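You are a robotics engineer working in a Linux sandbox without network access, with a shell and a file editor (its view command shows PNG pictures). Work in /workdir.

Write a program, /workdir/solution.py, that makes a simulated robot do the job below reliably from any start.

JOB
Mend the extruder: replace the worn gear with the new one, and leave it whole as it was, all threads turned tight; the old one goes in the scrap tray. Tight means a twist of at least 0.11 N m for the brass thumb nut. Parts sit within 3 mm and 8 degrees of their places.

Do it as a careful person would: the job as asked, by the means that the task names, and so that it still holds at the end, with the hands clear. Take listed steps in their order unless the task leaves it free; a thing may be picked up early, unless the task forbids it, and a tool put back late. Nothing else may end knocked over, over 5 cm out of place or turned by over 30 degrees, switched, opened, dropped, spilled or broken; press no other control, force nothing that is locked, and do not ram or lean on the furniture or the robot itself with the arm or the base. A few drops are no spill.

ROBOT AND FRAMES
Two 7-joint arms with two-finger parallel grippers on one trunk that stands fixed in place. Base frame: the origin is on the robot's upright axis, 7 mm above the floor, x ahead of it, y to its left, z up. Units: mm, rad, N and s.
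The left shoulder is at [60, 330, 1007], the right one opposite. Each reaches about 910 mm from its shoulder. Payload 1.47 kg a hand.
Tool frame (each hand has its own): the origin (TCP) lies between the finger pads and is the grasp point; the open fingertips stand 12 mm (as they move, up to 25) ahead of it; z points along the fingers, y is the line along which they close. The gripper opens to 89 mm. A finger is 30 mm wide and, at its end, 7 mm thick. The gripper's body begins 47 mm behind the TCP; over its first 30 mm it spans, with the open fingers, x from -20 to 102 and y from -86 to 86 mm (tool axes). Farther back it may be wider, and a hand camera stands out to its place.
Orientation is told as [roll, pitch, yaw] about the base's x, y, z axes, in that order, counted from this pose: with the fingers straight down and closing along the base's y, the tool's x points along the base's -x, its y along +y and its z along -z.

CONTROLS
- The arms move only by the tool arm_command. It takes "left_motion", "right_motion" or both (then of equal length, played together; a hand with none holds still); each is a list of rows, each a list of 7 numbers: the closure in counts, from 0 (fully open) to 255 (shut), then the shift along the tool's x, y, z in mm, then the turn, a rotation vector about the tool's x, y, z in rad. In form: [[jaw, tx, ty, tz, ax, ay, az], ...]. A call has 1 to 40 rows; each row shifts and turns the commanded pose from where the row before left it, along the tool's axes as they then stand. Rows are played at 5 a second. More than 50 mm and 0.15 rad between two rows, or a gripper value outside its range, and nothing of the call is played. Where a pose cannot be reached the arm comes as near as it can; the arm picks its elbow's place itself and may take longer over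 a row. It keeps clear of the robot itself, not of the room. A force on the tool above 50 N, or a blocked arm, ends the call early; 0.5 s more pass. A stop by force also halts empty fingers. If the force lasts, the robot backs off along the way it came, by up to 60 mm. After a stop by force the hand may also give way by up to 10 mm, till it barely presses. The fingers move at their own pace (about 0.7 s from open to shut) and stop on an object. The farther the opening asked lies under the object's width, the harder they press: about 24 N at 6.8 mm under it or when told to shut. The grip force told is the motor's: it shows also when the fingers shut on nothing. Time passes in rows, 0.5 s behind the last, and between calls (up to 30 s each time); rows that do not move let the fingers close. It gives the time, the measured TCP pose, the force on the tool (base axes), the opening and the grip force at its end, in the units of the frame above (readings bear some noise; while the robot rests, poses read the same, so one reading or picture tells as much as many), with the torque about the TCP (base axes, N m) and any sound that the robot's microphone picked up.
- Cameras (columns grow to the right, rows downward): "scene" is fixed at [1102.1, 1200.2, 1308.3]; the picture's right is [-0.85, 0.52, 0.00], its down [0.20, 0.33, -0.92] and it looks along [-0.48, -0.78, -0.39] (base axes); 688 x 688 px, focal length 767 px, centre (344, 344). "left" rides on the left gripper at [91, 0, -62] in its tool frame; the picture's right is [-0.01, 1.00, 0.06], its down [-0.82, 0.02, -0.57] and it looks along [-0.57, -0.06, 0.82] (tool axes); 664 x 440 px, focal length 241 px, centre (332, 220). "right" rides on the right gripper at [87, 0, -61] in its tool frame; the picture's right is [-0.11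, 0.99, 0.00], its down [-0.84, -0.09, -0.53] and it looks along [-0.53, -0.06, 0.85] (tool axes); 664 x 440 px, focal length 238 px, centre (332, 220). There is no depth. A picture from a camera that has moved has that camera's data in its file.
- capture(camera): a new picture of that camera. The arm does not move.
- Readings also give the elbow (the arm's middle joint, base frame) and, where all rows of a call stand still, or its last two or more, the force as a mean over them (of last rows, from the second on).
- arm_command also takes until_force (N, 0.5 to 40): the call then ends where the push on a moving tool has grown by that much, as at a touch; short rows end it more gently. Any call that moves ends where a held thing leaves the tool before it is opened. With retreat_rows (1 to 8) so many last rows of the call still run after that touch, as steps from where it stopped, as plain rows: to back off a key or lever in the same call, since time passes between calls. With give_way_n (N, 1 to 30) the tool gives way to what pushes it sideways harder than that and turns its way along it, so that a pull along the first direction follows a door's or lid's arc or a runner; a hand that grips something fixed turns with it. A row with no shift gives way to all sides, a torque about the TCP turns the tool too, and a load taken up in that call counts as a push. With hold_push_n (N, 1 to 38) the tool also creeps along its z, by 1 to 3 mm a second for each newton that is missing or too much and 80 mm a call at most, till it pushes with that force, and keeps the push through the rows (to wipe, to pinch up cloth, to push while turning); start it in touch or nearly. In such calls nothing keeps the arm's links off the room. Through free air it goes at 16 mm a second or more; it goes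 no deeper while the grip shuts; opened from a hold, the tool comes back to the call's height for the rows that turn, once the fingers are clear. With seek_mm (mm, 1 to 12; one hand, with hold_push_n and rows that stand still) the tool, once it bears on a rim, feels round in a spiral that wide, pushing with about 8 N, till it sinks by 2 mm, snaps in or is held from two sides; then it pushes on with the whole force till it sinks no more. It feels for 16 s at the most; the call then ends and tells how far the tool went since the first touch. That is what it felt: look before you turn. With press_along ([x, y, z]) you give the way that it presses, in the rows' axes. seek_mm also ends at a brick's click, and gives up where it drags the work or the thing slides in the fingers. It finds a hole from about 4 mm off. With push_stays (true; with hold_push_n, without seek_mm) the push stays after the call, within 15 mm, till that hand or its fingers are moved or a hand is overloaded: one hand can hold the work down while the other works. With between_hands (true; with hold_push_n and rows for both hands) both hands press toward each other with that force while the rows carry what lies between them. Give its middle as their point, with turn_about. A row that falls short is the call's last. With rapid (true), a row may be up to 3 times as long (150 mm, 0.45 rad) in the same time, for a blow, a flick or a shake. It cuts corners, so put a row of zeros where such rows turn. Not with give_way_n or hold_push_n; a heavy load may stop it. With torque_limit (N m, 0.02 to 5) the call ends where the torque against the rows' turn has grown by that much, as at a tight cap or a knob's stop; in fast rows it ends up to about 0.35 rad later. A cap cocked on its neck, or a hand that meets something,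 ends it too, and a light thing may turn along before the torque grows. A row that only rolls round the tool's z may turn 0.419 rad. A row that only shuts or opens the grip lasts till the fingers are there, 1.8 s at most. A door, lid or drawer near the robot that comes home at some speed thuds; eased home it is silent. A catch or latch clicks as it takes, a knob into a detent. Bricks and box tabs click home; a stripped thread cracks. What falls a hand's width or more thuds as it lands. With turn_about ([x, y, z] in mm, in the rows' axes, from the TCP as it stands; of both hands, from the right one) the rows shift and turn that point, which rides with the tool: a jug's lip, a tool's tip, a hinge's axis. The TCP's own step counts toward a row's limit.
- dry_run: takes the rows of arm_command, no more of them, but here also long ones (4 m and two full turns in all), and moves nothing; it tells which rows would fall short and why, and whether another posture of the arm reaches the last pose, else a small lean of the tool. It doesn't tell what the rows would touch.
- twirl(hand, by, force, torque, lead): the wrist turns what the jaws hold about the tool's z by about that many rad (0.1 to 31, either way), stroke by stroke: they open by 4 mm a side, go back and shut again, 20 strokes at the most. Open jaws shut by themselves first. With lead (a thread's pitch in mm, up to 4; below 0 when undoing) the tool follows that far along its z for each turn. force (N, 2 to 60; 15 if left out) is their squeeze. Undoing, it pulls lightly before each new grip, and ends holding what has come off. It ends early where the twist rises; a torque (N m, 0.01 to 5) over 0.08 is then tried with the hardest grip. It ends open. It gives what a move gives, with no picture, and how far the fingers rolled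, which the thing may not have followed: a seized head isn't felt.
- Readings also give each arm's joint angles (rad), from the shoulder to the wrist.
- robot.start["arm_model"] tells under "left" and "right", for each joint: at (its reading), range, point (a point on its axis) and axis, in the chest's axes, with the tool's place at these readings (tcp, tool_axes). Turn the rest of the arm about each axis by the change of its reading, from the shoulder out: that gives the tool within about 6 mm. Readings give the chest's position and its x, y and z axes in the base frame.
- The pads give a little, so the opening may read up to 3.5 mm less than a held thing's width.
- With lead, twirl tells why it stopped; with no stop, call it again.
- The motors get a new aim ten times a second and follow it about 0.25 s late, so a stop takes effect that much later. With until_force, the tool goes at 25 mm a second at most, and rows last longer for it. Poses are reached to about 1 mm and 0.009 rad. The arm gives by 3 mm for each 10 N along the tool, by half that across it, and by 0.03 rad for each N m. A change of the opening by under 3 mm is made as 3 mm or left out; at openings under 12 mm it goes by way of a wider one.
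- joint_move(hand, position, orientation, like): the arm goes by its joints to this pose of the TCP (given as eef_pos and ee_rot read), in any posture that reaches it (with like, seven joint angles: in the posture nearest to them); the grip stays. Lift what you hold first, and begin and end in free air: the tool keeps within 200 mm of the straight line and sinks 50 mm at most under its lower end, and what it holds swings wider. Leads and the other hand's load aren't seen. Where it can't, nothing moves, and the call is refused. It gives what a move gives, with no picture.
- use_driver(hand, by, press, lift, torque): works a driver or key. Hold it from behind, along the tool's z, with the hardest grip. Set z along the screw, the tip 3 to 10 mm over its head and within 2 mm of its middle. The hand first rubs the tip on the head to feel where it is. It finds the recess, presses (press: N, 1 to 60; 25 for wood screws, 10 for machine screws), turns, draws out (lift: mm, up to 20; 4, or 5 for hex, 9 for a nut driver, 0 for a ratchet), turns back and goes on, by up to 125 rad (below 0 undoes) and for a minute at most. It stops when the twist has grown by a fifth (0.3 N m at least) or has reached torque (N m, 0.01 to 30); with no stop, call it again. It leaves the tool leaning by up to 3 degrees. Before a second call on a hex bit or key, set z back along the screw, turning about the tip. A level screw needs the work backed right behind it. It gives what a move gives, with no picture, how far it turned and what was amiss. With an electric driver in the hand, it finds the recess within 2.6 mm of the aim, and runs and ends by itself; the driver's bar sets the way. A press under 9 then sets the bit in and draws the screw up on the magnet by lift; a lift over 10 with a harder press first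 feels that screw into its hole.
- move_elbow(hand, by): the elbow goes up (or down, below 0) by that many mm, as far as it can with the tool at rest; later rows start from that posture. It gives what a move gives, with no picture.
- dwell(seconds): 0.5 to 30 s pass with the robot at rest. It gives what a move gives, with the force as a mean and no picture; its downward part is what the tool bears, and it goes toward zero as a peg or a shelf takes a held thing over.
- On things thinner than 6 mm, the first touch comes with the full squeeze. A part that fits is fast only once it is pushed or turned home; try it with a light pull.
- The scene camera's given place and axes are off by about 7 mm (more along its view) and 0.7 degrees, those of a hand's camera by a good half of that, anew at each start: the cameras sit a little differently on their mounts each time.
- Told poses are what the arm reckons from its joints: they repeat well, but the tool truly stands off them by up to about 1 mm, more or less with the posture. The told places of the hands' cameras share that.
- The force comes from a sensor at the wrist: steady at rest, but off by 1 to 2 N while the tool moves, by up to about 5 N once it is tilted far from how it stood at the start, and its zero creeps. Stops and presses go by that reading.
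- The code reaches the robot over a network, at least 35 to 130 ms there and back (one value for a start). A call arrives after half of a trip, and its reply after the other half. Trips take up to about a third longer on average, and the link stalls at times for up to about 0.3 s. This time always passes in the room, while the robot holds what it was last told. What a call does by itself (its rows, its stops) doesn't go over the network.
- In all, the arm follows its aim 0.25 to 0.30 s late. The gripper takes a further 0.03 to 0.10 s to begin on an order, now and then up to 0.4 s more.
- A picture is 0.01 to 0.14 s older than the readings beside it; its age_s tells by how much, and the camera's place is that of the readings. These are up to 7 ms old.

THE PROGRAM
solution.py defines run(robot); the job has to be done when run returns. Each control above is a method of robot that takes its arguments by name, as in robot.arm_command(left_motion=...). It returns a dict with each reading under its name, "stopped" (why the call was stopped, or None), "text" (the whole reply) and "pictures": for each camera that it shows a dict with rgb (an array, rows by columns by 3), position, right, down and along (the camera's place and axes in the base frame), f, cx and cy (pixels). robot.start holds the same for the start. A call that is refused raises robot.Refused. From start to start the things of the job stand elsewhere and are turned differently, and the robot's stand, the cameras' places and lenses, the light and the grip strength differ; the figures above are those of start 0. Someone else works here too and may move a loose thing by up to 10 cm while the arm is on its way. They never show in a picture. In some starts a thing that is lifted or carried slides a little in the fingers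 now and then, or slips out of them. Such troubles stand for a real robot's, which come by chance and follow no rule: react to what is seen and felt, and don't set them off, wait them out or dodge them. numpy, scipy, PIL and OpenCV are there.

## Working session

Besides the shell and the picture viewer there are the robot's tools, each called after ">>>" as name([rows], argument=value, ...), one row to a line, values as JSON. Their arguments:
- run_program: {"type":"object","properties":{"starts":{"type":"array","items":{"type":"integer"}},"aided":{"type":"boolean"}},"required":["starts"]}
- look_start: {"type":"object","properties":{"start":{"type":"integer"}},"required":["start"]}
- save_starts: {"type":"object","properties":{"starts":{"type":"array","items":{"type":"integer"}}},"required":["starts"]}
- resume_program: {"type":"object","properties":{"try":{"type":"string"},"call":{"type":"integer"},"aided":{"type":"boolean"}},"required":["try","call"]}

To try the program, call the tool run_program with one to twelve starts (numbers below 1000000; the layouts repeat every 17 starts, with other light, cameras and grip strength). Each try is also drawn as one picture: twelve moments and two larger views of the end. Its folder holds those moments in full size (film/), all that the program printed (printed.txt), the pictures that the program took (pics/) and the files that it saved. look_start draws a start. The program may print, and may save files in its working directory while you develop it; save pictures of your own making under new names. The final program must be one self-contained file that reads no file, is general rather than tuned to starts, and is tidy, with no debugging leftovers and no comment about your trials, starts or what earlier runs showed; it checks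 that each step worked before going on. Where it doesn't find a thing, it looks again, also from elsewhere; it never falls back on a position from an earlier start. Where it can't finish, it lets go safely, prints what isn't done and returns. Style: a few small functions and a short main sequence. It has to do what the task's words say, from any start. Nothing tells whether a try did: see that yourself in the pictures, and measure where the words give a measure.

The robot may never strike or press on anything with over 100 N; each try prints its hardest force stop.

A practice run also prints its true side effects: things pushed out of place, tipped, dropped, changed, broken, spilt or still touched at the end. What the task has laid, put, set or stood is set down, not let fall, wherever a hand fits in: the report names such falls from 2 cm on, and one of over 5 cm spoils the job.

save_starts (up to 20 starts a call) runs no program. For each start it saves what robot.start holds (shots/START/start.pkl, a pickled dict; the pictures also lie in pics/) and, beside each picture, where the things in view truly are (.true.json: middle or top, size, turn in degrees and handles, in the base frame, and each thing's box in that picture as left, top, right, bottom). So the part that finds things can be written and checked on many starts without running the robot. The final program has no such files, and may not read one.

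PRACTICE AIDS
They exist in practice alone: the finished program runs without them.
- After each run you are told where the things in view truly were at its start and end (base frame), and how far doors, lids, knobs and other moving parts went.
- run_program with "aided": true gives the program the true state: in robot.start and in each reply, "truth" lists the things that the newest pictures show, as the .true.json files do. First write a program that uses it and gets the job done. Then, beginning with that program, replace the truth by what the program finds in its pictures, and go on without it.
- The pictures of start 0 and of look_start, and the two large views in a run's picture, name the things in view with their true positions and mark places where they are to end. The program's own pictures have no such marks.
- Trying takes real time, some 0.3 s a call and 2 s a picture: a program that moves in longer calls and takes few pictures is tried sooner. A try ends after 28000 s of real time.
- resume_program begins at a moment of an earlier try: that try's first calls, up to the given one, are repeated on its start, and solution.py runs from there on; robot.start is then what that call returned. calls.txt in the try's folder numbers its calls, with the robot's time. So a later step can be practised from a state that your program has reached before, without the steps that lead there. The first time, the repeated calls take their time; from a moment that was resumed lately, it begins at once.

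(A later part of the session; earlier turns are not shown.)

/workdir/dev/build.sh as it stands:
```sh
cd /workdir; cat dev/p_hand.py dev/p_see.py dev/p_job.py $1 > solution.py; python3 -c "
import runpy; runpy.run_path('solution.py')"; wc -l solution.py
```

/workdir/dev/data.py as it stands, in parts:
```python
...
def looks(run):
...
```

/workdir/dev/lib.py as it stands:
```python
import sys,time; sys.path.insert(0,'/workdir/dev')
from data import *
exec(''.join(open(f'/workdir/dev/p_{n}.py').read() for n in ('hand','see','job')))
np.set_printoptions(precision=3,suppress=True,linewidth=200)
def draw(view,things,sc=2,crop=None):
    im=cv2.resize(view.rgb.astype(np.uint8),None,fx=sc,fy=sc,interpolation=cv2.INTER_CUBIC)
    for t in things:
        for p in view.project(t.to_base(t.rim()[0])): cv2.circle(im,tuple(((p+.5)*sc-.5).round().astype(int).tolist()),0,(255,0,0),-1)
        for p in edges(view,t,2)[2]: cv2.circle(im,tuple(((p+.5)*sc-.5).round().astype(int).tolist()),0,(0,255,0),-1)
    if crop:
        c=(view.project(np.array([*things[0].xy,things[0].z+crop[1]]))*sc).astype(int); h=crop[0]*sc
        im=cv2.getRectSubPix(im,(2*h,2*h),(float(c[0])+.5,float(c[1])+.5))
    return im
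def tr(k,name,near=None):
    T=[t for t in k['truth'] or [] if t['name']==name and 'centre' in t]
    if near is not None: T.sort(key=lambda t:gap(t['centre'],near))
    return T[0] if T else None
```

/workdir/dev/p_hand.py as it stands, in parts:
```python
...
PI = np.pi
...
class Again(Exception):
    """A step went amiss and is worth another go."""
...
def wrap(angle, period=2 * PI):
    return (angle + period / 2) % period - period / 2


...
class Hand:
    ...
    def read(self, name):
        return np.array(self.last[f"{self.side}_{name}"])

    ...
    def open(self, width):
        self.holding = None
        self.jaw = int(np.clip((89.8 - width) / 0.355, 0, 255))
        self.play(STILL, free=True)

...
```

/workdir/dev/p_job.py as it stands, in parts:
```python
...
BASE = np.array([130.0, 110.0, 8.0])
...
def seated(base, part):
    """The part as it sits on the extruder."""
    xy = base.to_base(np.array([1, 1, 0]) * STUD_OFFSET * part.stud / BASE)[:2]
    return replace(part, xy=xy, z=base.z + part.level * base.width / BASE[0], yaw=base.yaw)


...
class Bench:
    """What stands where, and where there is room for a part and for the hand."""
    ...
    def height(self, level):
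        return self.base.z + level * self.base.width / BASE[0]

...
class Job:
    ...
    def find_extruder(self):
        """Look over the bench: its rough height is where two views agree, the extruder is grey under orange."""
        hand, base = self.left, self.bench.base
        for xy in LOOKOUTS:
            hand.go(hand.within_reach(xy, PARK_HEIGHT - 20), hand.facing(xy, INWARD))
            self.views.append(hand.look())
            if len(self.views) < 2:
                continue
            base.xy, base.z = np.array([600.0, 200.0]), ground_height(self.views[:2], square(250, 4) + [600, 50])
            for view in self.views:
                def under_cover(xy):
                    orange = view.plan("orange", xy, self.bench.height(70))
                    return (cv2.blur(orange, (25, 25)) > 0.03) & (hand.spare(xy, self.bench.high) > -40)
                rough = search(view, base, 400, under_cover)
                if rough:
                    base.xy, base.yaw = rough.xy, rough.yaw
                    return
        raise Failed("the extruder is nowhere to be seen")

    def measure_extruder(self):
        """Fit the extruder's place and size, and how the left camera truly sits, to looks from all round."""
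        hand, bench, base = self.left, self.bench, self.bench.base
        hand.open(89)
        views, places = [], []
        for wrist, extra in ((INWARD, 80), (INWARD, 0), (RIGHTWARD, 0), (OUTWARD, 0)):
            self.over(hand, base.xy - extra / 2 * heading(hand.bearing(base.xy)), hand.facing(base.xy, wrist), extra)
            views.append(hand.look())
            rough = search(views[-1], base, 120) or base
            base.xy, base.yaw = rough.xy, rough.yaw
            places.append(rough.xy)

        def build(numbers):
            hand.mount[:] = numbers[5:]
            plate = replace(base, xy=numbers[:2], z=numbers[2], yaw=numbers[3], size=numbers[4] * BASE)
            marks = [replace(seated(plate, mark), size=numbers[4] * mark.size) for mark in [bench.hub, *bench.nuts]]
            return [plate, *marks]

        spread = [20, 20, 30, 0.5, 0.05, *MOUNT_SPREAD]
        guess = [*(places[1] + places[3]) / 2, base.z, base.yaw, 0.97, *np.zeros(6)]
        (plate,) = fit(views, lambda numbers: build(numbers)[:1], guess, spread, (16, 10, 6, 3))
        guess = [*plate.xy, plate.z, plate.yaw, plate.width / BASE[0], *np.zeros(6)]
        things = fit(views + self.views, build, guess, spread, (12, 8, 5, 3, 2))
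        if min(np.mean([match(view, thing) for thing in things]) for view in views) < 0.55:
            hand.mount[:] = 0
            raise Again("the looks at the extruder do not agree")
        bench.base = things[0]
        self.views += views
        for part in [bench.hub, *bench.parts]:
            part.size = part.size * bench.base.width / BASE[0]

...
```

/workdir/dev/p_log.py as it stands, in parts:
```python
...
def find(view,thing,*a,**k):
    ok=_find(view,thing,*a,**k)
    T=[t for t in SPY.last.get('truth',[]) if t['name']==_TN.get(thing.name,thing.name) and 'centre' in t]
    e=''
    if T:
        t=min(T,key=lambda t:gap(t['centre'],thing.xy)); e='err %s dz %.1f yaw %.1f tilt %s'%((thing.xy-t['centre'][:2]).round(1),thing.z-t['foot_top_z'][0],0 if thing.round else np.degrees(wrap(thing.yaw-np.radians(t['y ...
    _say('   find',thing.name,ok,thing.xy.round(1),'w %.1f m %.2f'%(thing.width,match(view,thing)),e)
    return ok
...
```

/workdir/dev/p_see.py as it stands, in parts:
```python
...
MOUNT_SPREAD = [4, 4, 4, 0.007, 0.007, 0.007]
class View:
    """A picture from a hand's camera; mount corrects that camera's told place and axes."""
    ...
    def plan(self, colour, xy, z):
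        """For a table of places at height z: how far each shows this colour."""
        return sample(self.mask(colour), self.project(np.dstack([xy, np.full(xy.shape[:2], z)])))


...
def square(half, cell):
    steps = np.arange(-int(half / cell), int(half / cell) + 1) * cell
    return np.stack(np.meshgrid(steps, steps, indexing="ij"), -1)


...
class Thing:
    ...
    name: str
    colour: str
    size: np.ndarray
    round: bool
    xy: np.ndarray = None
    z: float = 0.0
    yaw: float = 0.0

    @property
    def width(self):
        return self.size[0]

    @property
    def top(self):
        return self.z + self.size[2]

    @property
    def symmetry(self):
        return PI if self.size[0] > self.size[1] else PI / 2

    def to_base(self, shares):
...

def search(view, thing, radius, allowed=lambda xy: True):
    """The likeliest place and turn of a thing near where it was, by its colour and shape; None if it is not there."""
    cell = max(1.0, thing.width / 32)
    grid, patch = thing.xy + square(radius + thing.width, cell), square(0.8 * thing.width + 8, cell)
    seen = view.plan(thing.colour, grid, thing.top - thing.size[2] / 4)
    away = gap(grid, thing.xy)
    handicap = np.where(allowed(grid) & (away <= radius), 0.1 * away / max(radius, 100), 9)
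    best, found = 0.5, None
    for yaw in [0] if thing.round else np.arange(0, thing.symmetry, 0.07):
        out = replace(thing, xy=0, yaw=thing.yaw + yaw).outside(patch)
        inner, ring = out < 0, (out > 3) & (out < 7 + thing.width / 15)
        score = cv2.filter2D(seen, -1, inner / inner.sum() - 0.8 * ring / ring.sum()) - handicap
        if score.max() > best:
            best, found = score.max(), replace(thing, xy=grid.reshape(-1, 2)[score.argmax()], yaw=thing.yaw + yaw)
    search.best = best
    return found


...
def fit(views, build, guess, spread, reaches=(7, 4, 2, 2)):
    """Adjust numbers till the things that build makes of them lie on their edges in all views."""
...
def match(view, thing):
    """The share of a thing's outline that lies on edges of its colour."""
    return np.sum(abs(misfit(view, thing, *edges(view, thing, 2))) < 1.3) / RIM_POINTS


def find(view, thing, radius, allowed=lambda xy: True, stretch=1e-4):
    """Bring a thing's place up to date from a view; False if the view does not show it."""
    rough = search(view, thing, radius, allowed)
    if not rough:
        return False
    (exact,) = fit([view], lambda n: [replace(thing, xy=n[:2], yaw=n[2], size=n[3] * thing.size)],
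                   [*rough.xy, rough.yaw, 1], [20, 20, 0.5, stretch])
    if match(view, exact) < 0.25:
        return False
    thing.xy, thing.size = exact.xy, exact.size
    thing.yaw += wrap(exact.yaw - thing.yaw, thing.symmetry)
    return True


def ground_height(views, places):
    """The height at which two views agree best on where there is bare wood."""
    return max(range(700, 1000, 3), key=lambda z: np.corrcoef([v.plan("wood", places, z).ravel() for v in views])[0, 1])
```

View /workdir/out/014_start5.png

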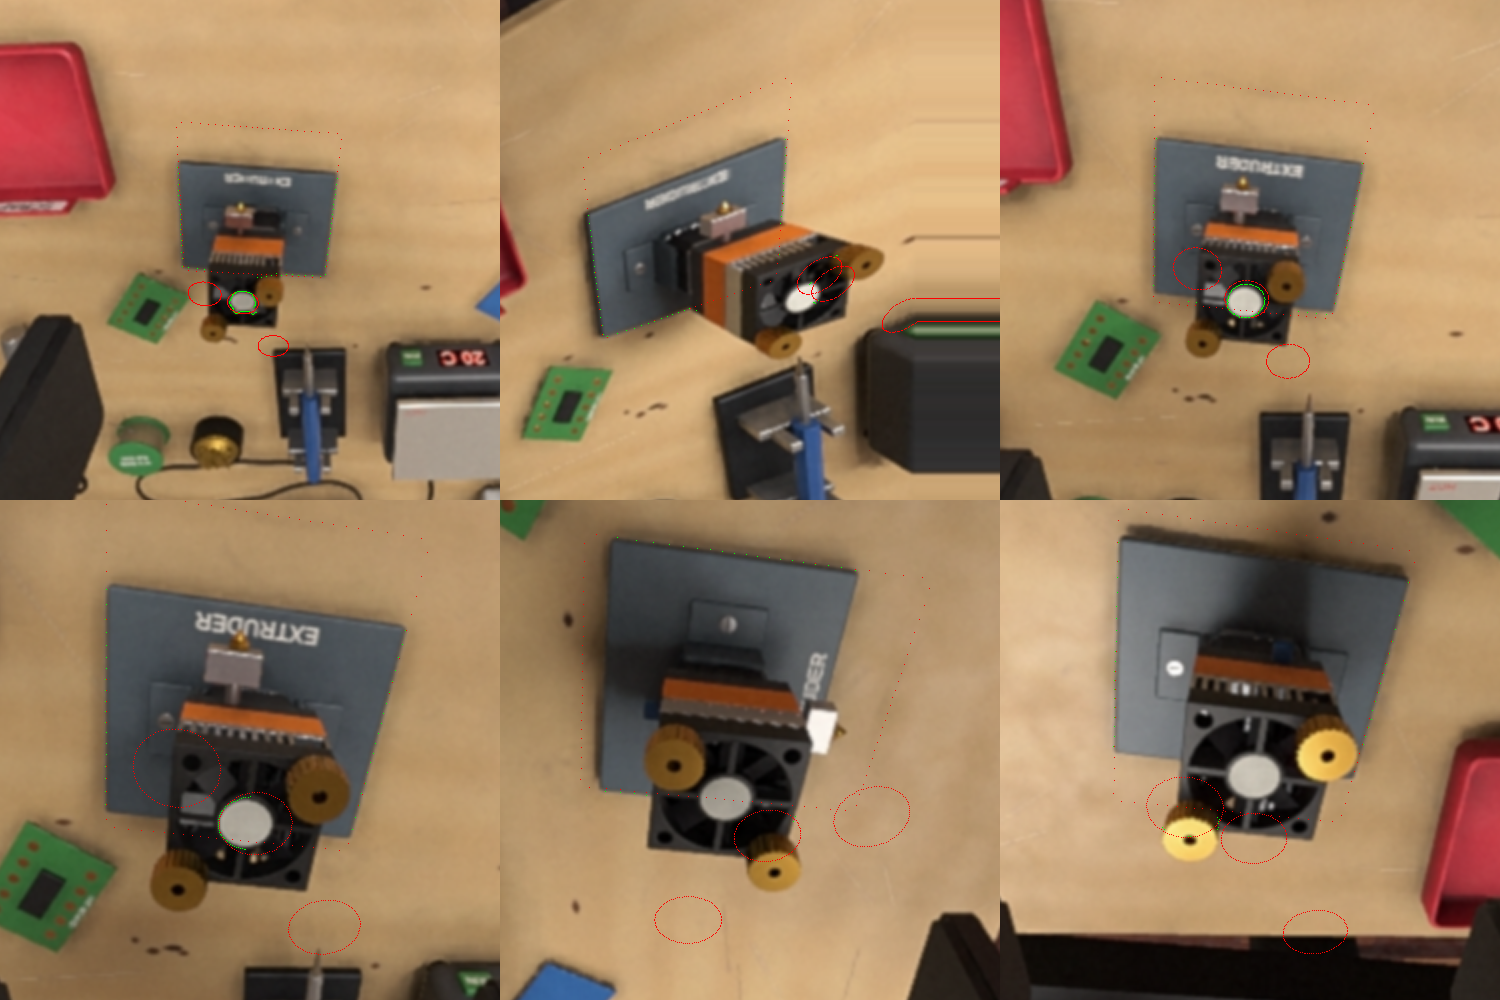

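```bash
cd /workdir; python3 - <<'E'
import re
p='dev/p_see.py'; s=open(p).read()
s=s.replace('''    @property
    def symmetry(self):
        return PI if self.size[0] > self.size[1] else PI / 2

''','')
s=s.replace('np.arange(0, thing.symmetry, 0.07)','np.arange(-PI / 4, PI / 4, 0.07)')
s=s.replace('''    thing.xy, thing.size = exact.xy, exact.size
    thing.yaw += wrap(exact.yaw - thing.yaw, thing.symmetry)
''','''    thing.xy, thing.yaw, thing.size = exact.xy, exact.yaw, exact.size
''')
s=s.replace('[20, 20, 0.5, stretch]','[20, 20, 1e-4 if thing.round else 0.5, stretch]')
open(p,'w').write(s)
p='dev/p_job.py'; s=open(p).read()
old=s[s.index('        spread = [20, 20, 30, 0.5, 0.05, *MOUNT_SPREAD]'):s.index('        bench.base = things[0]')]
new='''        spread = [20, 20, 30, 0.5, 0.05, *MOUNT_SPREAD]
        for yaw in (base.yaw, base.yaw + PI / 2):
            guess = [*(places[1] + places[3]) / 2, base.z, yaw, 0.97, *np.zeros(6)]
            (plate,) = fit(views, lambda numbers: build(numbers)[:1], guess, spread, (16, 10, 6, 3))
            guess = [*plate.xy, plate.z, plate.yaw, plate.width / BASE[0], *np.zeros(6)]
            things = fit(views + self.views, build, guess, spread, (12, 8, 5, 3, 2))
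            if min(np.mean([match(view, thing) for thing in things]) for view in views) > 0.5:
                break
        else:
            hand.mount[:] = 0
            raise Again("the looks at the extruder do not agree")
'''
s=s.replace(old,new)
open(p,'w').write(s)
p='dev/p_log.py'; s=open(p).read()
s=s.replace('thing.symmetry','PI/2')
open(p,'w').write(s)
E
cat > /tmp/v6.py <<'E'
exec(open('/workdir/dev/lib.py').read())
for run in sorted(r.split('/')[-1] for r in glob.glob('runs/014*')):
    st,L=looks(run)
    mount=np.zeros(6); V=[View(l['pic'],mount) for l in L[:6]]
    bench=Bench(); base=bench.base
    base.xy,base.z=np.array([600.,200]),ground_height(V[:2],square(250,4)+[600,50])
    def under(xy):
        return cv2.blur(V[0].plan('orange',xy,bench.height(70)),(25,25))>0.03
    r=search(V[0],base,400,under); print(run,base.z,r.xy,r.yaw,search.best)
    base.xy,base.yaw=r.xy,r.yaw
    places=[]
    for v in V[2:]:
        r=search(v,base,120) or base; base.xy,base.yaw=r.xy,r.yaw; places.append(r.xy); print('  ',r.xy,round(r.yaw,2),round(search.best,2),end='')
    print()
    def build(numbers):
        mount[:] = numbers[5:]
        plate = replace(base, xy=numbers[:2], z=numbers[2], yaw=numbers[3], size=numbers[4] * BASE)
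        marks = [replace(seated(plate, mark), size=numbers[4] * mark.size) for mark in [bench.hub, *bench.nuts]]
        return [plate, *marks]
    spread = [20, 20, 30, 0.5, 0.05, *MOUNT_SPREAD]
    for yaw in (base.yaw,base.yaw+PI/2):
        guess = [*(places[1] + places[3]) / 2, base.z, yaw, 0.97, *np.zeros(6)]
        (plate,) = fit(V[2:], lambda numbers: build(numbers)[:1], guess, spread, (16, 10, 6, 3))
        guess = [*plate.xy, plate.z, plate.yaw, plate.width / BASE[0], *np.zeros(6)]
        things = fit(V, build, guess, spread, (12, 8, 5, 3, 2))
        print('   ',things[0].xy,round(things[0].z,1),things[0].size,mount,np.array([[match(v,t) for t in things] for v in V]).mean(1))
E
python3 /tmp/v6.py
```

```text
014_start0 859 [616.25 378.75] -0.7853981633974483 0.5590479057546092
   [624.375 395.   ] -1.57 0.73   [624.375 395.   ] -1.59 0.76   [624.375 399.062] -1.6 0.58   [620.312 399.062] -1.55 0.73
    [624.059 396.392] 862.8 [129.909 109.923   7.994] [ 0.416  3.426 -6.627  0.001  0.005 -0.009] [0.393 0.    0.839 0.854 0.768 0.766]
    [624.184 396.299] 859.7 [130.342 110.29    8.021] [ 1.781  1.818 -2.132  0.002 -0.003  0.004] [0.047 0.    0.281 0.281 0.193 0.281]
014_start10 868 [494.375 281.25 ] -0.6453981633974482 0.5469863077479863
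   [506.562 277.188] -0.31 0.68   [506.562 277.188] -0.33 0.65   [490.312 277.188] -0.41 0.56   [498.438 285.312] -0.36 0.62
    [494.346 278.222] 867.7 [136.024 115.098   8.371] [-2.114  0.038 -1.264 -0.008 -0.008  0.014] [0.237 0.078 0.258 0.146 0.044 0.086]
    [502.51  281.256] 858.4 [126.881 107.361   7.808] [-2.706  0.352  3.401 -0.003 -0.003 -0.009] [0.88  0.086 0.852 0.844 0.888 0.815]
014_start11 871 [636.562 338.125] -0.29539816339744784 0.7330323151101443
   [648.75  342.188] -0.31 0.75   [648.75  342.188] -0.33 0.68   [644.688 342.188] -0.34 0.71   [636.562 342.188] -0.36 0.61
    [642.23  342.312] 860.6 [124.38  105.244   7.654] [ 1.241 -2.751  1.543 -0.002 -0.002 -0.001] [0.729 0.076 0.773 0.766 0.786 0.823]
    [642.2  342.28] 862.3 [125.012 105.779   7.693] [ 1.604 -1.517 -0.129  0.    -0.003 -0.003] [0.245 0.026 0.281 0.271 0.208 0.263]
014_start12 865 [624.375  78.125] -0.7853981633974483 0.642509986470056
   [628.438  74.062] -0.87 0.73   [628.438  74.062] -0.89 0.65   [616.25   78.125] -0.9 0.71   [612.188  65.938] -0.85 0.62
    [621.245  70.086] 869.9 [123.095 104.158   7.575] [-5.556 -2.91  -5.832 -0.009  0.001  0.   ] [0.185 0.831 0.732 0.745 0.828 0.805]
    [638.087  89.263] 870.2 [135.335 114.514   8.328] [ 2.285  0.411  0.559 -0.016 -0.006 -0.009] [0.117 0.148 0.117 0.151 0.104 0.049]
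014_start2 871 [685.312 191.875] -0.015398163397447595 0.5312829200640325
   [705.625 187.812] -0.45 0.59   [709.688 183.75 ] -0.12 0.63   [689.375 175.625] -0.13 0.57   [693.438 187.812] -0.15 0.64
    [711.882 185.631] 872.1 [148.416 125.582   9.133] [ 1.331 -8.474 -4.407 -0.017 -0.011 -0.008] [0.19  0.112 0.185 0.211 0.018 0.122]
    [701.341 186.306] 867.6 [127.654 108.015   7.856] [-3.914  1.518  1.241  0.    -0.002 -0.004] [0.893 0.69  0.862 0.831 0.807 0.841]
014_start5 871 [591.875 163.438] -0.015398163397447595 0.6323242701861966
   [595.938 163.438] -0.03 0.72   [595.938 159.375] -0.05 0.74   [595.938 159.375] 0.01 0.53   [575.625 167.5  ] -0.08 0.66
    [576.005 163.935] 863.3 [141.87  120.044   8.73 ] [-0.062 -3.139 -0.176 -0.023  0.005  0.018] [0.32  0.128 0.185 0.172 0.057 0.107]
    [586.519 163.541] 861.2 [120.023 101.558   7.386] [ 1.189 -0.002  2.711 -0.001  0.002  0.007] [0.763 0.875 0.844 0.823 0.862 0.906]
014_start6 868 [571.562 139.062] 0.7546018366025531 0.5358586552737679
   [579.688 135.   ] 0.53 0.66   [583.75 135.  ] 0.58 0.71   [575.625 135.   ] 0.92 0.57   [567.5   126.875] 0.55 0.65
    [576.522 131.893] 861.2 [136.374 115.393   8.392] [ 4.127 14.272 10.613  0.044 -0.006 -0.03 ] [0.026 0.219 0.086 0.128 0.143 0.141]
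    [576.518 131.913] 859.8 [123.261 104.298   7.585] [-0.265  3.733  0.217  0.002  0.008  0.006] [0.781 0.893 0.771 0.776 0.841 0.859]
014_start7 865 [628.438 175.625] 0.7546018366025531 0.5533829845759977
   [644.688 175.625] 0.39 0.67   [644.688 175.625] 0.44 0.67   [632.5   163.438] 0.01 0.57   [616.25 167.5 ] 0.41 0.62
    [611.708 163.563] 857.1 [144.939 122.64    8.919] [ 0.983 -4.213 -1.485  0.002  0.     0.004] [0.174 0.078 0.174 0.154 0.086 0.18 ]
    [630.992 171.355] 860.9 [122.478 103.636   7.537] [ 0.927 -0.801 -3.143  0.008  0.     0.003] [0.802 0.167 0.784 0.813 0.766 0.784]
```

```bash
cd /workdir; python3 - <<'E'
p='dev/p_see.py'; s=open(p).read()
s=s.replace('def search(view, thing, radius, allowed=lambda xy: True):','def search(view, thing, radius, allowed=lambda xy: True, turn=PI / 4):')
s=s.replace('np.arange(-PI / 4, PI / 4, 0.07)','np.arange(-turn, turn, 0.07)')
open(p,'w').write(s)
p='dev/p_job.py'; s=open(p).read()
s=s.replace('rough = search(view, base, 400, under_cover)','rough = search(view, base, 400, under_cover, PI / 2)')
s=s.replace('''        views, places = [], []
''','''        views, roughs = [], []
''')
s=s.replace('''            rough = search(views[-1], base, 120) or base
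            base.xy, base.yaw = rough.xy, rough.yaw
            places.append(rough.xy)
''','''            roughs.append(search(views[-1], base, 120, turn=PI / 2) or base)
            base.xy = roughs[-1].xy
''')
s=s.replace('''        for yaw in (base.yaw, base.yaw + PI / 2):
            guess = [*(places[1] + places[3]) / 2,''','''        for yaw in [rough.yaw + quarter for rough in roughs for quarter in (0, PI / 2)]:
            guess = [*(roughs[1].xy + roughs[3].xy) / 2,''')
open(p,'w').write(s)
E
sh dev/build.sh dev/p_log.py
```

```text
925 solution.py
```

>>> run_program(starts=[0,1,2,3,5,6,7,9,10,11,12,13], aided=true)

```text
start 0: the program ran to its end; ended at 417 s after 111 calls; force stops 0; side effects: ph cover is still touched; picture: runs/015_start0/film.png
truly, at the start (base frame, mm): extruder middle [623.0, 396.0, 907.0], turned -89.0 degrees; new gear middle [636.0, -90.0, 865.0], turned -30.0 degrees; gear cover middle [623.0, 396.0, 922.0], turned -89.0 degrees; finned cooler middle [623.0, 396.0, 936.0], turned -89.0 degrees; cooling fan middle [623.0, 396.0, 948.0], turned -89.0 degrees; brass thumb nut middle [604.0, 415.0, 961.0], turned 116.0 degrees; brass thumb nut middle [643.0, 378.0, 961.0], turned 53.0 degrees; scrap tray top [616.0, 90.0, 857.0], turned -101.0 degrees; scrap tray middle [616.0, 90.0, 874.0], turned -101.0 degrees; spares tray middle [631.0, -77.0, 868.0], turned -103.0 degrees
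truly, at the end (base frame, mm): extruder middle [623.0, 397.0, 907.0], turned -89.0 degrees; new gear middle [636.0, -90.0, 865.0], turned -30.0 degrees; gear cover middle [623.0, 398.0, 975.0], turned -89.0 degrees; finned cooler middle [672.0, 220.0, 859.0], turned -136.0 degrees; cooling fan middle [576.0, 245.0, 859.0], turned 115.0 degrees; brass thumb nut middle [687.0, 285.0, 860.0], turned -72.0 degrees; brass thumb nut middle [624.0, 276.0, 860.0], turned -96.0 degrees; worn gear middle [623.0, 397.0, 921.0], turned -89.0 degrees; scrap tray top [616.0, 90.0, 857.0], turned -101.0 degrees; pasted board middle [792.0, 532.0, 856.0], turned -85.0 degrees; reflow hot plate middle [879.0, 434.0, 885.0], turned -89.0 degrees; soldering iron middle [872.0, 304.0, 893.0], turned -89.0 degrees; soldering iron rest middle [893.0, 304.0, 878.0], turned -89.0 degrees; kit board middle [813.0, 169.0, 858.0], turned -98.0 degrees; scrap tray middle [616.0, 90.0, 874.0], turned -101.0 degrees; extruder leaflet middle [600.0, 753.0, 989.0], turned -89.0 degrees
truly, parts that move: reflow hot plate start key slides from 0 (shut) to 3 (open) mm: -0 at the start, -0 to -0 on the way, -0 at the end; brass wool slides from 0 (shut) to 10 (open) mm: -0 at the start, -0 to -0 on the way, -0 at the end
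[111] EXC Failed('there is no room for the cover')

start 1: the program ran to its end; ended at 726 s after 274 calls; force stops 0; side effects: none; picture: runs/015_start1/film.png
truly, at the start (base frame, mm): extruder middle [573.0, 242.0, 922.0], turned -94.0 degrees; new gear middle [583.0, -117.0, 880.0], turned 140.0 degrees; gear cover middle [573.0, 242.0, 936.0], turned -94.0 degrees; finned cooler middle [573.0, 242.0, 951.0], turned -94.0 degrees; cooling fan middle [573.0, 242.0, 962.0], turned -94.0 degrees; brass thumb nut middle [556.0, 262.0, 974.0], turned -94.0 degrees; brass thumb nut middle [591.0, 221.0, 974.0], turned 66.0 degrees; scrap tray top [568.0, 60.0, 873.0], turned -96.0 degrees; scrap tray middle [568.0, 60.0, 889.0], turned -96.0 degrees
truly, at the end (base frame, mm): extruder middle [573.0, 241.0, 922.0], turned -95.0 degrees; new gear middle [464.0, 154.0, 876.0], turned 127.0 degrees; gear cover middle [520.0, 427.0, 877.0], turned -145.0 degrees; finned cooler middle [616.0, 412.0, 875.0], turned -137.0 degrees; cooling fan middle [680.0, 139.0, 874.0], turned 147.0 degrees; brass thumb nut middle [577.0, 364.0, 875.0], turned -110.0 degrees; brass thumb nut middle [511.0, 363.0, 875.0], turned -119.0 degrees; worn gear middle [563.0, 60.0, 880.0], turned 180.0 degrees; scrap tray top [568.0, 60.0, 873.0], turned -96.0 degrees; scrap tray middle [568.0, 60.0, 889.0], turned -96.0 degrees; kit board middle [712.0, 213.0, 874.0], turned -48.0 degrees; spares tray middle [593.0, -93.0, 883.0], turned -78.0 degrees; soldering iron rest middle [804.0, 325.0, 894.0], turned -84.0 degrees; soldering iron middle [784.0, 323.0, 909.0], turned -84.0 degrees; hot air gun trigger middle [831.0, 22.0, 887.0], slid to -0.0 (shut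 0.0, open 9.0); sleeved wire on its holder middle [768.0, -94.0, 879.0], turned -117.0 degrees
truly, parts that move: reflow hot plate start key slides from 0 (shut) to 3 (open) mm: -0 at the start, -0 to -0 on the way, -0 at the end; brass wool slides from 0 (shut) to 10 (open) mm: -0 at the start, -0 to -0 on the way, -0 at the end; hot air gun trigger slides from 0 (shut) to 9 (open) mm: -0 at the start, -0 to -0 on the way, -0 at the end
[135] Trying again: the new gear is out of the left hand's reach.
[183] Trying again: the new gear has been moved.
[198] Trying again: the new gear has been moved.
[214] Trying again: the new gear has been moved.
[229] Trying again: the new gear has been moved.
[244] Trying again: the new gear has been moved.
[259] Trying again: the new gear has been moved.
[274] Trying again: the new gear has been moved.
[274] EXC Failed('it went amiss too often')

start 2: the program ran to its end; ended at 760 s after 327 calls; force stops 0; side effects: none; picture: runs/015_start2/film.png
truly, at the start (base frame, mm): extruder middle [701.0, 186.0, 917.0], turned -96.0 degrees; new gear middle [627.0, -235.0, 875.0], turned -88.0 degrees; gear cover middle [701.0, 186.0, 931.0], turned -96.0 degrees; finned cooler middle [701.0, 186.0, 946.0], turned -96.0 degrees; cooling fan middle [701.0, 186.0, 957.0], turned -96.0 degrees; brass thumb nut middle [685.0, 207.0, 969.0], turned -96.0 degrees; brass thumb nut middle [718.0, 166.0, 969.0], turned -34.0 degrees; scrap tray top [658.0, -53.0, 868.0], turned -81.0 degrees; scrap tray middle [658.0, -53.0, 885.0], turned -81.0 degrees; spares tray middle [641.0, -219.0, 878.0], turned -92.0 degrees
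truly, at the end (base frame, mm): extruder middle [681.0, 190.0, 917.0], turned -95.0 degrees; new gear middle [535.0, 28.0, 871.0], turned -107.0 degrees; gear cover middle [632.0, 331.0, 872.0], turned 145.0 degrees; finned cooler middle [569.0, 284.0, 870.0], turned 6.0 degrees; cooling fan middle [592.0, 84.0, 869.0], turned 119.0 degrees; brass thumb nut middle [568.0, 164.0, 870.0], turned -89.0 degrees; brass thumb nut middle [664.0, 76.0, 870.0], turned -154.0 degrees; worn gear middle [663.0, -46.0, 876.0], turned -172.0 degrees; scrap tray top [658.0, -53.0, 868.0], turned -81.0 degrees; scrap tray middle [658.0, -53.0, 885.0], turned -81.0 degrees; spares tray middle [641.0, -219.0, 878.0], turned -92.0 degrees; kit board middle [876.0, 31.0, 869.0], turned 73.0 degrees; reflow hot plate start key middle [841.0, 234.0, 889.0], slid to -0.0 (shut 0.0, open 3.0); hot air gun trigger middle [865.0, -168.0, 882.0], slid to -0.0 (shut 0.0, open 9.0); sleeved wire on its holder middle [761.0, -282.0, 874.0], turned -85.0 degrees; hot air gun middle [847.0, -168.0, 882.0], turned -97.0 degrees
truly, parts that move: reflow hot plate start key slides from 0 (shut) to 3 (open) mm: -0 at the start, -0 to -0 on the way, -0 at the end; brass wool slides from 0 (shut) to 10 (open) mm: -0 at the start, -0 to -0 on the way, -0 at the end; hot air gun trigger slides from 0 (shut) to 9 (open) mm: -0 at the start, -0 to -0 on the way, -0 at the end
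[216] Trying again: the new gear has been moved.
[232] Trying again: the new gear has been moved.
[247] Trying again: the new gear has been moved.
[263] Trying again: the new gear has been moved.
[278] Trying again: the new gear has been moved.
[295] Trying again: the new gear has been moved.
[310] Trying again: the new gear has been moved.
[327] Trying again: the new gear has been moved.
[327] EXC Failed('it went amiss too often')

start 3: the program ran to its end; ended at 741 s after 293 calls; force stops 0; side effects: none; picture: runs/015_start3/film.png
truly, at the start (base frame, mm): extruder middle [619.0, 115.0, 922.0], turned -105.0 degrees; new gear middle [543.0, -65.0, 881.0], turned -125.0 degrees; gear cover middle [619.0, 115.0, 936.0], turned -105.0 degrees; finned cooler middle [619.0, 115.0, 950.0], turned -105.0 degrees; cooling fan middle [619.0, 115.0, 961.0], turned -105.0 degrees; brass thumb nut middle [606.0, 137.0, 974.0], turned 142.0 degrees; brass thumb nut middle [632.0, 92.0, 973.0], turned 151.0 degrees; scrap tray top [599.0, -230.0, 874.0], turned -86.0 degrees; spares tray middle [568.0, -48.0, 885.0], turned -63.0 degrees; scrap tray middle [599.0, -230.0, 891.0], turned -86.0 degrees
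truly, at the end (base frame, mm): extruder middle [619.0, 114.0, 922.0], turned -105.0 degrees; new gear middle [558.0, -54.0, 881.0], turned -125.0 degrees; gear cover middle [502.0, 107.0, 878.0], turned 98.0 degrees; finned cooler middle [704.0, 268.0, 876.0], turned -151.0 degrees; cooling fan middle [536.0, 235.0, 875.0], turned 132.0 degrees; brass thumb nut middle [648.0, 235.0, 876.0], turned -62.0 degrees; brass thumb nut middle [592.0, 252.0, 876.0], turned -47.0 degrees; worn gear middle [596.0, -231.0, 882.0], turned 170.0 degrees; scrap tray top [599.0, -230.0, 874.0], turned -86.0 degrees; spares tray middle [568.0, -48.0, 885.0], turned -63.0 degrees; scrap tray middle [599.0, -230.0, 891.0], turned -86.0 degrees; kit board middle [827.0, -21.0, 875.0], turned -142.0 degrees; hot air gun trigger middle [851.0, -177.0, 888.0], slid to -0.0 (shut 0.0, open 9.0); sleeved wire on its holder middle [748.0, -312.0, 880.0], turned -44.0 degrees; hot air gun middle [833.0, -179.0, 888.0], turned -91.0 degrees; soldering iron rest middle [861.0, 128.0, 895.0], turned -91.0 degrees
truly, parts that move: reflow hot plate start key slides from 0 (shut) to 3 (open) mm: -0 at the start, -0 to -0 on the way, -0 at the end; brass wool slides from 0 (shut) to 10 (open) mm: -0 at the start, -0 to -0 on the way, -0 at the end; hot air gun trigger slides from 0 (shut) to 9 (open) mm: -0 at the start, -0 to -0 on the way, -0 at the end
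[182] Trying again: the new gear had to be slid clear.
[199] Trying again: the new gear has been moved.
[216] Trying again: the new gear has been moved.
[231] Trying again: the new gear has been moved.
[246] Trying again: the new gear has been moved.
[261] Trying again: the new gear has been moved.
[276] Trying again: the new gear has been moved.
[293] Trying again: the new gear has been moved.
[293] EXC Failed('it went amiss too often')

start 5: the program ran to its end; ended at 1153 s after 428 calls; force stops 0; side effects: none; picture: runs/015_start5/film.png
truly, at the start (base frame, mm): 
truly, at the end (base frame, mm): 
truly, parts that move: reflow hot plate start key slides from 0 (shut) to 3 (open) mm: -0 at the start, -0 to -0 on the way, -0 at the end; brass wool slides from 0 (shut) to 10 (open) mm: -0 at the start, -0 to -0 on the way, -0 at the end; hot air gun trigger slides from 0 (shut) to 9 (open) mm: -0 at the start, -0 to -0 on the way, -0 at the end
[136] Trying again: the new gear is out of the left hand's reach.
[162] Trying again: the new gear had to be slid clear.
[177] Trying again: the new gear has been moved.
[192] Trying again: the new gear has been moved.
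[208] Trying again: the new gear has been moved.

start 6: the program ran to its end; ended at 1562 s after 532 calls; force stops 0; side effects: none; picture: runs/015_start6/film.png
truly, at the start (base frame, mm): extruder middle [576.0, 132.0, 914.0], turned -57.0 degrees; new gear middle [545.0, -54.0, 875.0], turned -57.0 degrees; gear cover middle [576.0, 132.0, 928.0], turned -57.0 degrees; finned cooler middle [576.0, 132.0, 942.0], turned -57.0 degrees; cooling fan middle [576.0, 132.0, 953.0], turned -57.0 degrees; brass thumb nut middle [551.0, 137.0, 964.0], turned -57.0 degrees; brass thumb nut middle [601.0, 127.0, 965.0], turned -94.0 degrees; scrap tray top [566.0, -225.0, 868.0], turned -102.0 degrees; spares tray middle [537.0, -66.0, 879.0], turned -81.0 degrees; scrap tray middle [566.0, -225.0, 883.0], turned -102.0 degrees
truly, at the end (base frame, mm): extruder middle [575.0, 135.0, 914.0], turned -57.0 degrees; gear cover middle [575.0, 135.0, 928.0], turned -57.0 degrees; finned cooler middle [617.0, 69.0, 875.0], turned -57.0 degrees; cooling fan middle [574.0, 135.0, 942.0], turned -57.0 degrees; brass thumb nut middle [550.0, 140.0, 964.0], turned -134.0 degrees; brass thumb nut middle [599.0, 130.0, 964.0], turned -62.0 degrees; worn gear middle [561.0, -227.0, 875.0], turned 148.0 degrees; scrap tray top [566.0, -225.0, 868.0], turned -102.0 degrees; extruder leaflet middle [506.0, 676.0, 1001.0], turned -86.0 degrees; scrap tray middle [566.0, -225.0, 883.0], turned -102.0 degrees; pasted board middle [671.0, 389.0, 866.0], turned -51.0 degrees
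truly, parts that move: reflow hot plate start key slides from 0 (shut) to 3 (open) mm: -0 at the start, -0 to -0 on the way, -0 at the end; brass wool slides from 0 (shut) to 10 (open) mm: -0 at the start, -0 to -0 on the way, -0 at the end
[250] Trying again: the cooler did not go on.
[281] Trying again: the cooler did not go on.
[326] Trying again: the extruder has been moved.
[337] Trying again: the fan did not go on.
[366] Trying again: the fan did not go on.
[388] Trying again: the extruder has been moved.
[394] Trying again: the extruder has been moved.
[400] Trying again: the extruder has been moved.
[406] Trying again: the extruder has been moved.
[428] Trying again: the fingers did not get down to the thumb nut.
[442] Trying again: the fingers did not get down to the thumb nut.

start 7: the program ran to its end; ended at 1044 s after 360 calls; force stops 0; side effects: none; picture: runs/015_start7/film.png
truly, at the start (base frame, mm): extruder middle [630.0, 172.0, 915.0], turned -68.0 degrees; new gear middle [577.0, -51.0, 876.0], turned -29.0 degrees; gear cover middle [630.0, 172.0, 929.0], turned -68.0 degrees; finned cooler middle [630.0, 172.0, 943.0], turned -68.0 degrees; cooling fan middle [630.0, 172.0, 953.0], turned -68.0 degrees; brass thumb nut middle [607.0, 182.0, 965.0], turned -68.0 degrees; brass thumb nut middle [654.0, 162.0, 966.0], turned 19.0 degrees; scrap tray top [550.0, -247.0, 868.0], turned -71.0 degrees; spares tray middle [596.0, -67.0, 879.0], turned -118.0 degrees; scrap tray middle [550.0, -247.0, 884.0], turned -71.0 degrees
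truly, at the end (base frame, mm): extruder middle [632.0, 173.0, 915.0], turned -66.0 degrees; gear cover middle [632.0, 173.0, 929.0], turned -66.0 degrees; finned cooler middle [632.0, 173.0, 943.0], turned -66.0 degrees; cooling fan middle [632.0, 174.0, 953.0], turned -66.0 degrees; brass thumb nut middle [608.0, 182.0, 965.0], turned -119.0 degrees; brass thumb nut middle [655.0, 164.0, 965.0], turned 166.0 degrees; worn gear middle [545.0, -249.0, 876.0], turned 154.0 degrees; scrap tray top [551.0, -247.0, 868.0], turned -71.0 degrees; scrap tray middle [551.0, -247.0, 884.0], turned -71.0 degrees; extruder leaflet middle [648.0, 640.0, 996.0], turned -93.0 degrees
truly, parts that move: brass wool slides from 0 (shut) to 10 (open) mm: -0 at the start, -0 to -0 on the way, -0 at the end; reflow hot plate start key slides from 0 (shut) to 3 (open) mm: -0 at the start, -0 to -0 on the way, -0 at the end; hot air gun trigger slides from 0 (shut) to 9 (open) mm: -0 at the start, -0 to -0 on the way, -0 at the end

start 9: the program ran to its end; ended at 309 s after 126 calls; force stops 0; side effects: none; picture: runs/015_start9/film.png
truly, at the start (base frame, mm): extruder middle [592.0, 210.0, 907.0], turned -159.0 degrees; new gear middle [571.0, 7.0, 865.0], turned -69.0 degrees; gear cover middle [592.0, 210.0, 922.0], turned -159.0 degrees; finned cooler middle [592.0, 210.0, 936.0], turned -159.0 degrees; cooling fan middle [592.0, 210.0, 948.0], turned -159.0 degrees; brass thumb nut middle [603.0, 234.0, 960.0], turned -159.0 degrees; brass thumb nut middle [581.0, 186.0, 960.0], turned -159.0 degrees; scrap tray top [537.0, -213.0, 858.0], turned -140.0 degrees; spares tray middle [576.0, -10.0, 868.0], turned -106.0 degrees; scrap tray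 middle [537.0, -213.0, 873.0], turned -140.0 degrees; pasted board middle [721.0, 416.0, 856.0], turned -56.0 degrees; sleeved wire on its holder middle [694.0, -179.0, 864.0], turned -117.0 degrees; reflow hot plate start key middle [769.0, 272.0, 879.0], slid to -0.0 (shut 0.0, open 3.0); extruder leaflet middle [599.0, 694.0, 989.0], turned -94.0 degrees
truly, at the end (base frame, mm): extruder middle [592.0, 210.0, 907.0], turned -159.0 degrees; new gear middle [571.0, 7.0, 865.0], turned -69.0 degrees; gear cover middle [592.0, 210.0, 922.0], turned -159.0 degrees; finned cooler middle [592.0, 210.0, 936.0], turned -159.0 degrees; cooling fan middle [592.0, 210.0, 948.0], turned -159.0 degrees; brass thumb nut middle [603.0, 235.0, 964.0], turned -162.0 degrees; brass thumb nut middle [582.0, 186.0, 960.0], turned -159.0 degrees; scrap tray top [537.0, -213.0, 858.0], turned -140.0 degrees; extruder leaflet middle [685.0, 695.0, 989.0], turned -76.0 degrees; pasted board middle [721.0, 416.0, 856.0], turned -56.0 degrees; plywood corner piece middle [830.0, 520.0, 894.0], turned -113.0 degrees; hot glue gun trigger middle [875.0, 639.0, 872.0], slid to -0.0 (shut 0.0, open 9.0); hot glue gun middle [889.0, 638.0, 872.0], turned -93.0 degrees; sprocket middle [894.0, 428.0, 863.0], turned -92.0 degrees; reflow hot plate start key middle [769.0, 272.0, 879.0], slid to -0.0 (shut 0.0, open 3.0); reflow hot plate middle [838.0, 306.0, 886.0], turned -93.0 degrees
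truly, parts that move: reflow hot plate start key slides from 0 (shut) to 3 (open) mm: -0 at the start, -0 to -0 on the way, -0 at the end; brass wool slides from 0 (shut) to 10 (open) mm: -0 at the start, -0 to -0 on the way, -0 at the end; bench drawer marked pliers slides from 0 (shut) to 464 (open) mm: 0 at the start, 0 to 0 on the way, 0 at the end; hot glue gun trigger slides from 0 (shut) to 9 (open) mm: -0 at the start, -0 to -0 on the way, -0 at the end
[45] Trying again: the thumb nut slipped out of the fingers.
[62] Trying again: the thumb nut is no longer there.
[73] Trying again: the thumb nut is no longer there.
[87] Trying again: the thumb nut is no longer there.
[99] Trying again: the left hand met something on its way down.
[108] Trying again: the left hand met something on its way down.
[117] Trying again: the left hand met something on its way down.
[126] Trying again: the left hand met something on its way down.
[126] EXC Failed('it went amiss too often')

start 10: the program ran to its end; ended at 1203 s after 400 calls; force stops 0; side effects: none; picture: runs/015_start10/film.png
truly, at the start (base frame, mm): extruder middle [502.0, 280.0, 911.0], turned -110.0 degrees; new gear middle [601.0, -186.0, 870.0], turned 167.0 degrees; gear cover middle [502.0, 280.0, 925.0], turned -110.0 degrees; finned cooler middle [502.0, 280.0, 940.0], turned -110.0 degrees; cooling fan middle [502.0, 280.0, 951.0], turned -110.0 degrees; brass thumb nut middle [491.0, 304.0, 964.0], turned -9.0 degrees; brass thumb nut middle [513.0, 257.0, 963.0], turned -168.0 degrees; scrap tray top [575.0, -23.0, 863.0], turned -110.0 degrees; scrap tray middle [575.0, -23.0, 879.0], turned -110.0 degrees; extruder leaflet middle [502.0, 643.0, 984.0], turned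 -88.0 degrees; spares tray middle [614.0, -204.0, 874.0], turned -67.0 degrees
truly, at the end (base frame, mm): extruder middle [498.0, 281.0, 911.0], turned -109.0 degrees; gear cover middle [497.0, 280.0, 925.0], turned -109.0 degrees; finned cooler middle [497.0, 280.0, 939.0], turned -109.0 degrees; cooling fan middle [497.0, 281.0, 951.0], turned -109.0 degrees; brass thumb nut middle [486.0, 304.0, 962.0], turned 154.0 degrees; brass thumb nut middle [509.0, 257.0, 962.0], turned 142.0 degrees; worn gear middle [568.0, -20.0, 870.0], turned 172.0 degrees; scrap tray top [575.0, -23.0, 863.0], turned -110.0 degrees; extruder leaflet middle [504.0, 645.0, 984.0], turned -87.0 degrees; pasted board middle [663.0, 465.0, 861.0], turned -118.0 degrees; spares tray middle [614.0, -204.0, 874.0], turned -67.0 degrees
truly, parts that move: reflow hot plate start key slides from 0 (shut) to 3 (open) mm: -0 at the start, -0 to -0 on the way, -0 at the end; brass wool slides from 0 (shut) to 10 (open) mm: -0 at the start, -0 to -0 on the way, -0 at the end; hot air gun trigger slides from 0 (shut) to 9 (open) mm: -0 at the start, -0 to -0 on the way, -0 at the end; hot glue gun trigger slides from 0 (shut) to 9 (open) mm: -0 at the start, -0 to -0 on the way, -0 at the end
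[154] Trying again: the new gear has been moved.
[173] Trying again: the new gear had to be slid clear.
[208] Trying again: the new gear is no longer there.

start 11: the program ran to its end; ended at 1186 s after 405 calls; force stops 0; side effects: none; picture: runs/015_start11/film.png
truly, at the start (base frame, mm): extruder middle [642.0, 342.0, 918.0], turned -18.0 degrees; new gear middle [663.0, 130.0, 878.0], turned 5.0 degrees; gear cover middle [642.0, 342.0, 932.0], turned -18.0 degrees; finned cooler middle [642.0, 342.0, 946.0], turned -18.0 degrees; cooling fan middle [642.0, 342.0, 957.0], turned -18.0 degrees; brass thumb nut middle [620.0, 330.0, 969.0], turned -173.0 degrees; brass thumb nut middle [665.0, 354.0, 969.0], turned -74.0 degrees; scrap tray top [700.0, -38.0, 871.0], turned -128.0 degrees; scrap tray middle [700.0, -38.0, 888.0], turned -128.0 degrees; spares tray middle [675.0, 129.0, 881.0], turned -82.0 degrees
truly, at the end (base frame, mm): extruder middle [639.0, 343.0, 918.0], turned -15.0 degrees; gear cover middle [639.0, 343.0, 932.0], turned -15.0 degrees; finned cooler middle [639.0, 343.0, 946.0], turned -16.0 degrees; cooling fan middle [639.0, 344.0, 957.0], turned -16.0 degrees; brass thumb nut middle [617.0, 331.0, 968.0], turned 30.0 degrees; brass thumb nut middle [662.0, 356.0, 968.0], turned -74.0 degrees; worn gear middle [683.0, -56.0, 878.0], turned 174.0 degrees; scrap tray top [700.0, -38.0, 871.0], turned -128.0 degrees
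truly, parts that move: reflow hot plate start key slides from 0 (shut) to 3 (open) mm: -0 at the start, -0 to -0 on the way, -0 at the end; brass wool slides from 0 (shut) to 10 (open) mm: -0 at the start, -0 to -0 on the way, -0 at the end; hot air gun trigger slides from 0 (shut) to 9 (open) mm: -0 at the start, -0 to -0 on the way, -0 at the end
[181] Trying again: the new gear has been moved.
[196] Trying again: the new gear has been moved.
[211] Trying again: the new gear has been moved.

start 12: the program ran to its end; ended at 622 s after 251 calls; force stops 0; side effects: none; picture: runs/015_start12/film.png
truly, at the start (base frame, mm): extruder middle [621.0, 69.0, 921.0], turned -49.0 degrees; new gear middle [624.0, -247.0, 881.0], turned -154.0 degrees; gear cover middle [621.0, 69.0, 935.0], turned -49.0 degrees; finned cooler middle [621.0, 69.0, 949.0], turned -49.0 degrees; cooling fan middle [621.0, 69.0, 960.0], turned -49.0 degrees; brass thumb nut middle [595.0, 71.0, 972.0], turned -93.0 degrees; brass thumb nut middle [646.0, 68.0, 972.0], turned 108.0 degrees; scrap tray top [631.0, -90.0, 874.0], turned -74.0 degrees; scrap tray middle [631.0, -90.0, 890.0], turned -74.0 degrees; spares tray middle [627.0, -231.0, 884.0], turned -72.0 degrees
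truly, at the end (base frame, mm): extruder middle [621.0, 70.0, 921.0], turned -49.0 degrees; new gear middle [624.0, -247.0, 881.0], turned -154.0 degrees; gear cover middle [640.0, 289.0, 878.0], turned -21.0 degrees; finned cooler middle [704.0, 227.0, 876.0], turned -154.0 degrees; cooling fan middle [583.0, 234.0, 875.0], turned -26.0 degrees; brass thumb nut middle [649.0, 204.0, 876.0], turned 87.0 degrees; brass thumb nut middle [559.0, 179.0, 876.0], turned -37.0 degrees; worn gear middle [512.0, 139.0, 877.0], turned -129.0 degrees; scrap tray top [631.0, -90.0, 874.0], turned -74.0 degrees; scrap tray middle [631.0, -90.0, 890.0], turned -74.0 degrees; reflow hot plate start key middle [783.0, 255.0, 895.0], slid to -0.0 (shut 0.0, open 3.0); pasted board middle [748.0, 389.0, 872.0], turned -80.0 degrees; extruder leaflet middle [562.0, 612.0, 1011.0], turned -85.0 degrees; kit board middle [854.0, 58.0, 875.0], turned -46.0 degrees; soldering iron rest middle [871.0, 173.0, 895.0], turned -83.0 degrees; soldering iron middle [850.0, 170.0, 910.0], turned -83.0 degrees
truly, parts that move: reflow hot plate start key slides from 0 (shut) to 3 (open) mm: -0 at the start, -0 to -0 on the way, -0 at the end; brass wool slides from 0 (shut) to 10 (open) mm: -0 at the start, -0 to -0 on the way, -0 at the end
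[149] Trying again: the worn gear has been moved.
[165] Trying again: the worn gear has been moved.
[180] Trying again: the worn gear has been moved.
[195] Trying again: the worn gear has been moved.
[210] Trying again: the worn gear has been moved.
[221] Trying again: the worn gear is no longer there.
[236] Trying again: the worn gear has been moved.
[251] Trying again: the worn gear has been moved.
[251] EXC Failed('it went amiss too often')

start 13: the program ran to its end; ended at 1171 s after 431 calls; force stops 0; side effects: none; picture: runs/015_start13/film.png
truly, at the start (base frame, mm): extruder middle [644.0, 309.0, 908.0], turned -177.0 degrees; new gear middle [624.0, 128.0, 867.0], turned 135.0 degrees; gear cover middle [644.0, 309.0, 922.0], turned -177.0 degrees; finned cooler middle [644.0, 309.0, 937.0], turned -177.0 degrees; cooling fan middle [644.0, 309.0, 948.0], turned -177.0 degrees; brass thumb nut middle [662.0, 329.0, 961.0], turned -62.0 degrees; brass thumb nut middle [627.0, 289.0, 961.0], turned -75.0 degrees; scrap tray top [621.0, -94.0, 859.0], turned -91.0 degrees; scrap tray middle [621.0, -94.0, 875.0], turned -91.0 degrees; spares tray middle [649.0, 113.0, 869.0], turned -58.0 degrees
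truly, at the end (base frame, mm): extruder middle [642.0, 311.0, 908.0], turned -175.0 degrees; gear cover middle [642.0, 311.0, 922.0], turned -176.0 degrees; finned cooler middle [641.0, 311.0, 937.0], turned -176.0 degrees; cooling fan middle [642.0, 311.0, 948.0], turned -176.0 degrees; brass thumb nut middle [659.0, 331.0, 960.0], turned 152.0 degrees; brass thumb nut middle [624.0, 290.0, 960.0], turned 138.0 degrees; worn gear middle [628.0, -99.0, 867.0], turned -9.0 degrees; scrap tray top [621.0, -94.0, 859.0], turned -91.0 degrees
truly, parts that move: reflow hot plate start key slides from 0 (shut) to 3 (open) mm: -0 at the start, -0 to -0 on the way, -0 at the end; brass wool slides from 0 (shut) to 10 (open) mm: -0 at the start, -0 to -0 on the way, -0 at the end; hot air gun trigger slides from 0 (shut) to 9 (open) mm: -0 at the start, -0 to -0 on the way, -0 at the end
[90] Trying again: the cooler slipped out of the fingers.
[156] Trying again: the worn gear was lost from sight.
[166] Trying again: the worn gear was lost from sight.
[176] Trying again: the worn gear was lost from sight.
[186] Trying again: the worn gear was lost from sight.
[242] Trying again: the new gear had to be slid clear.
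```

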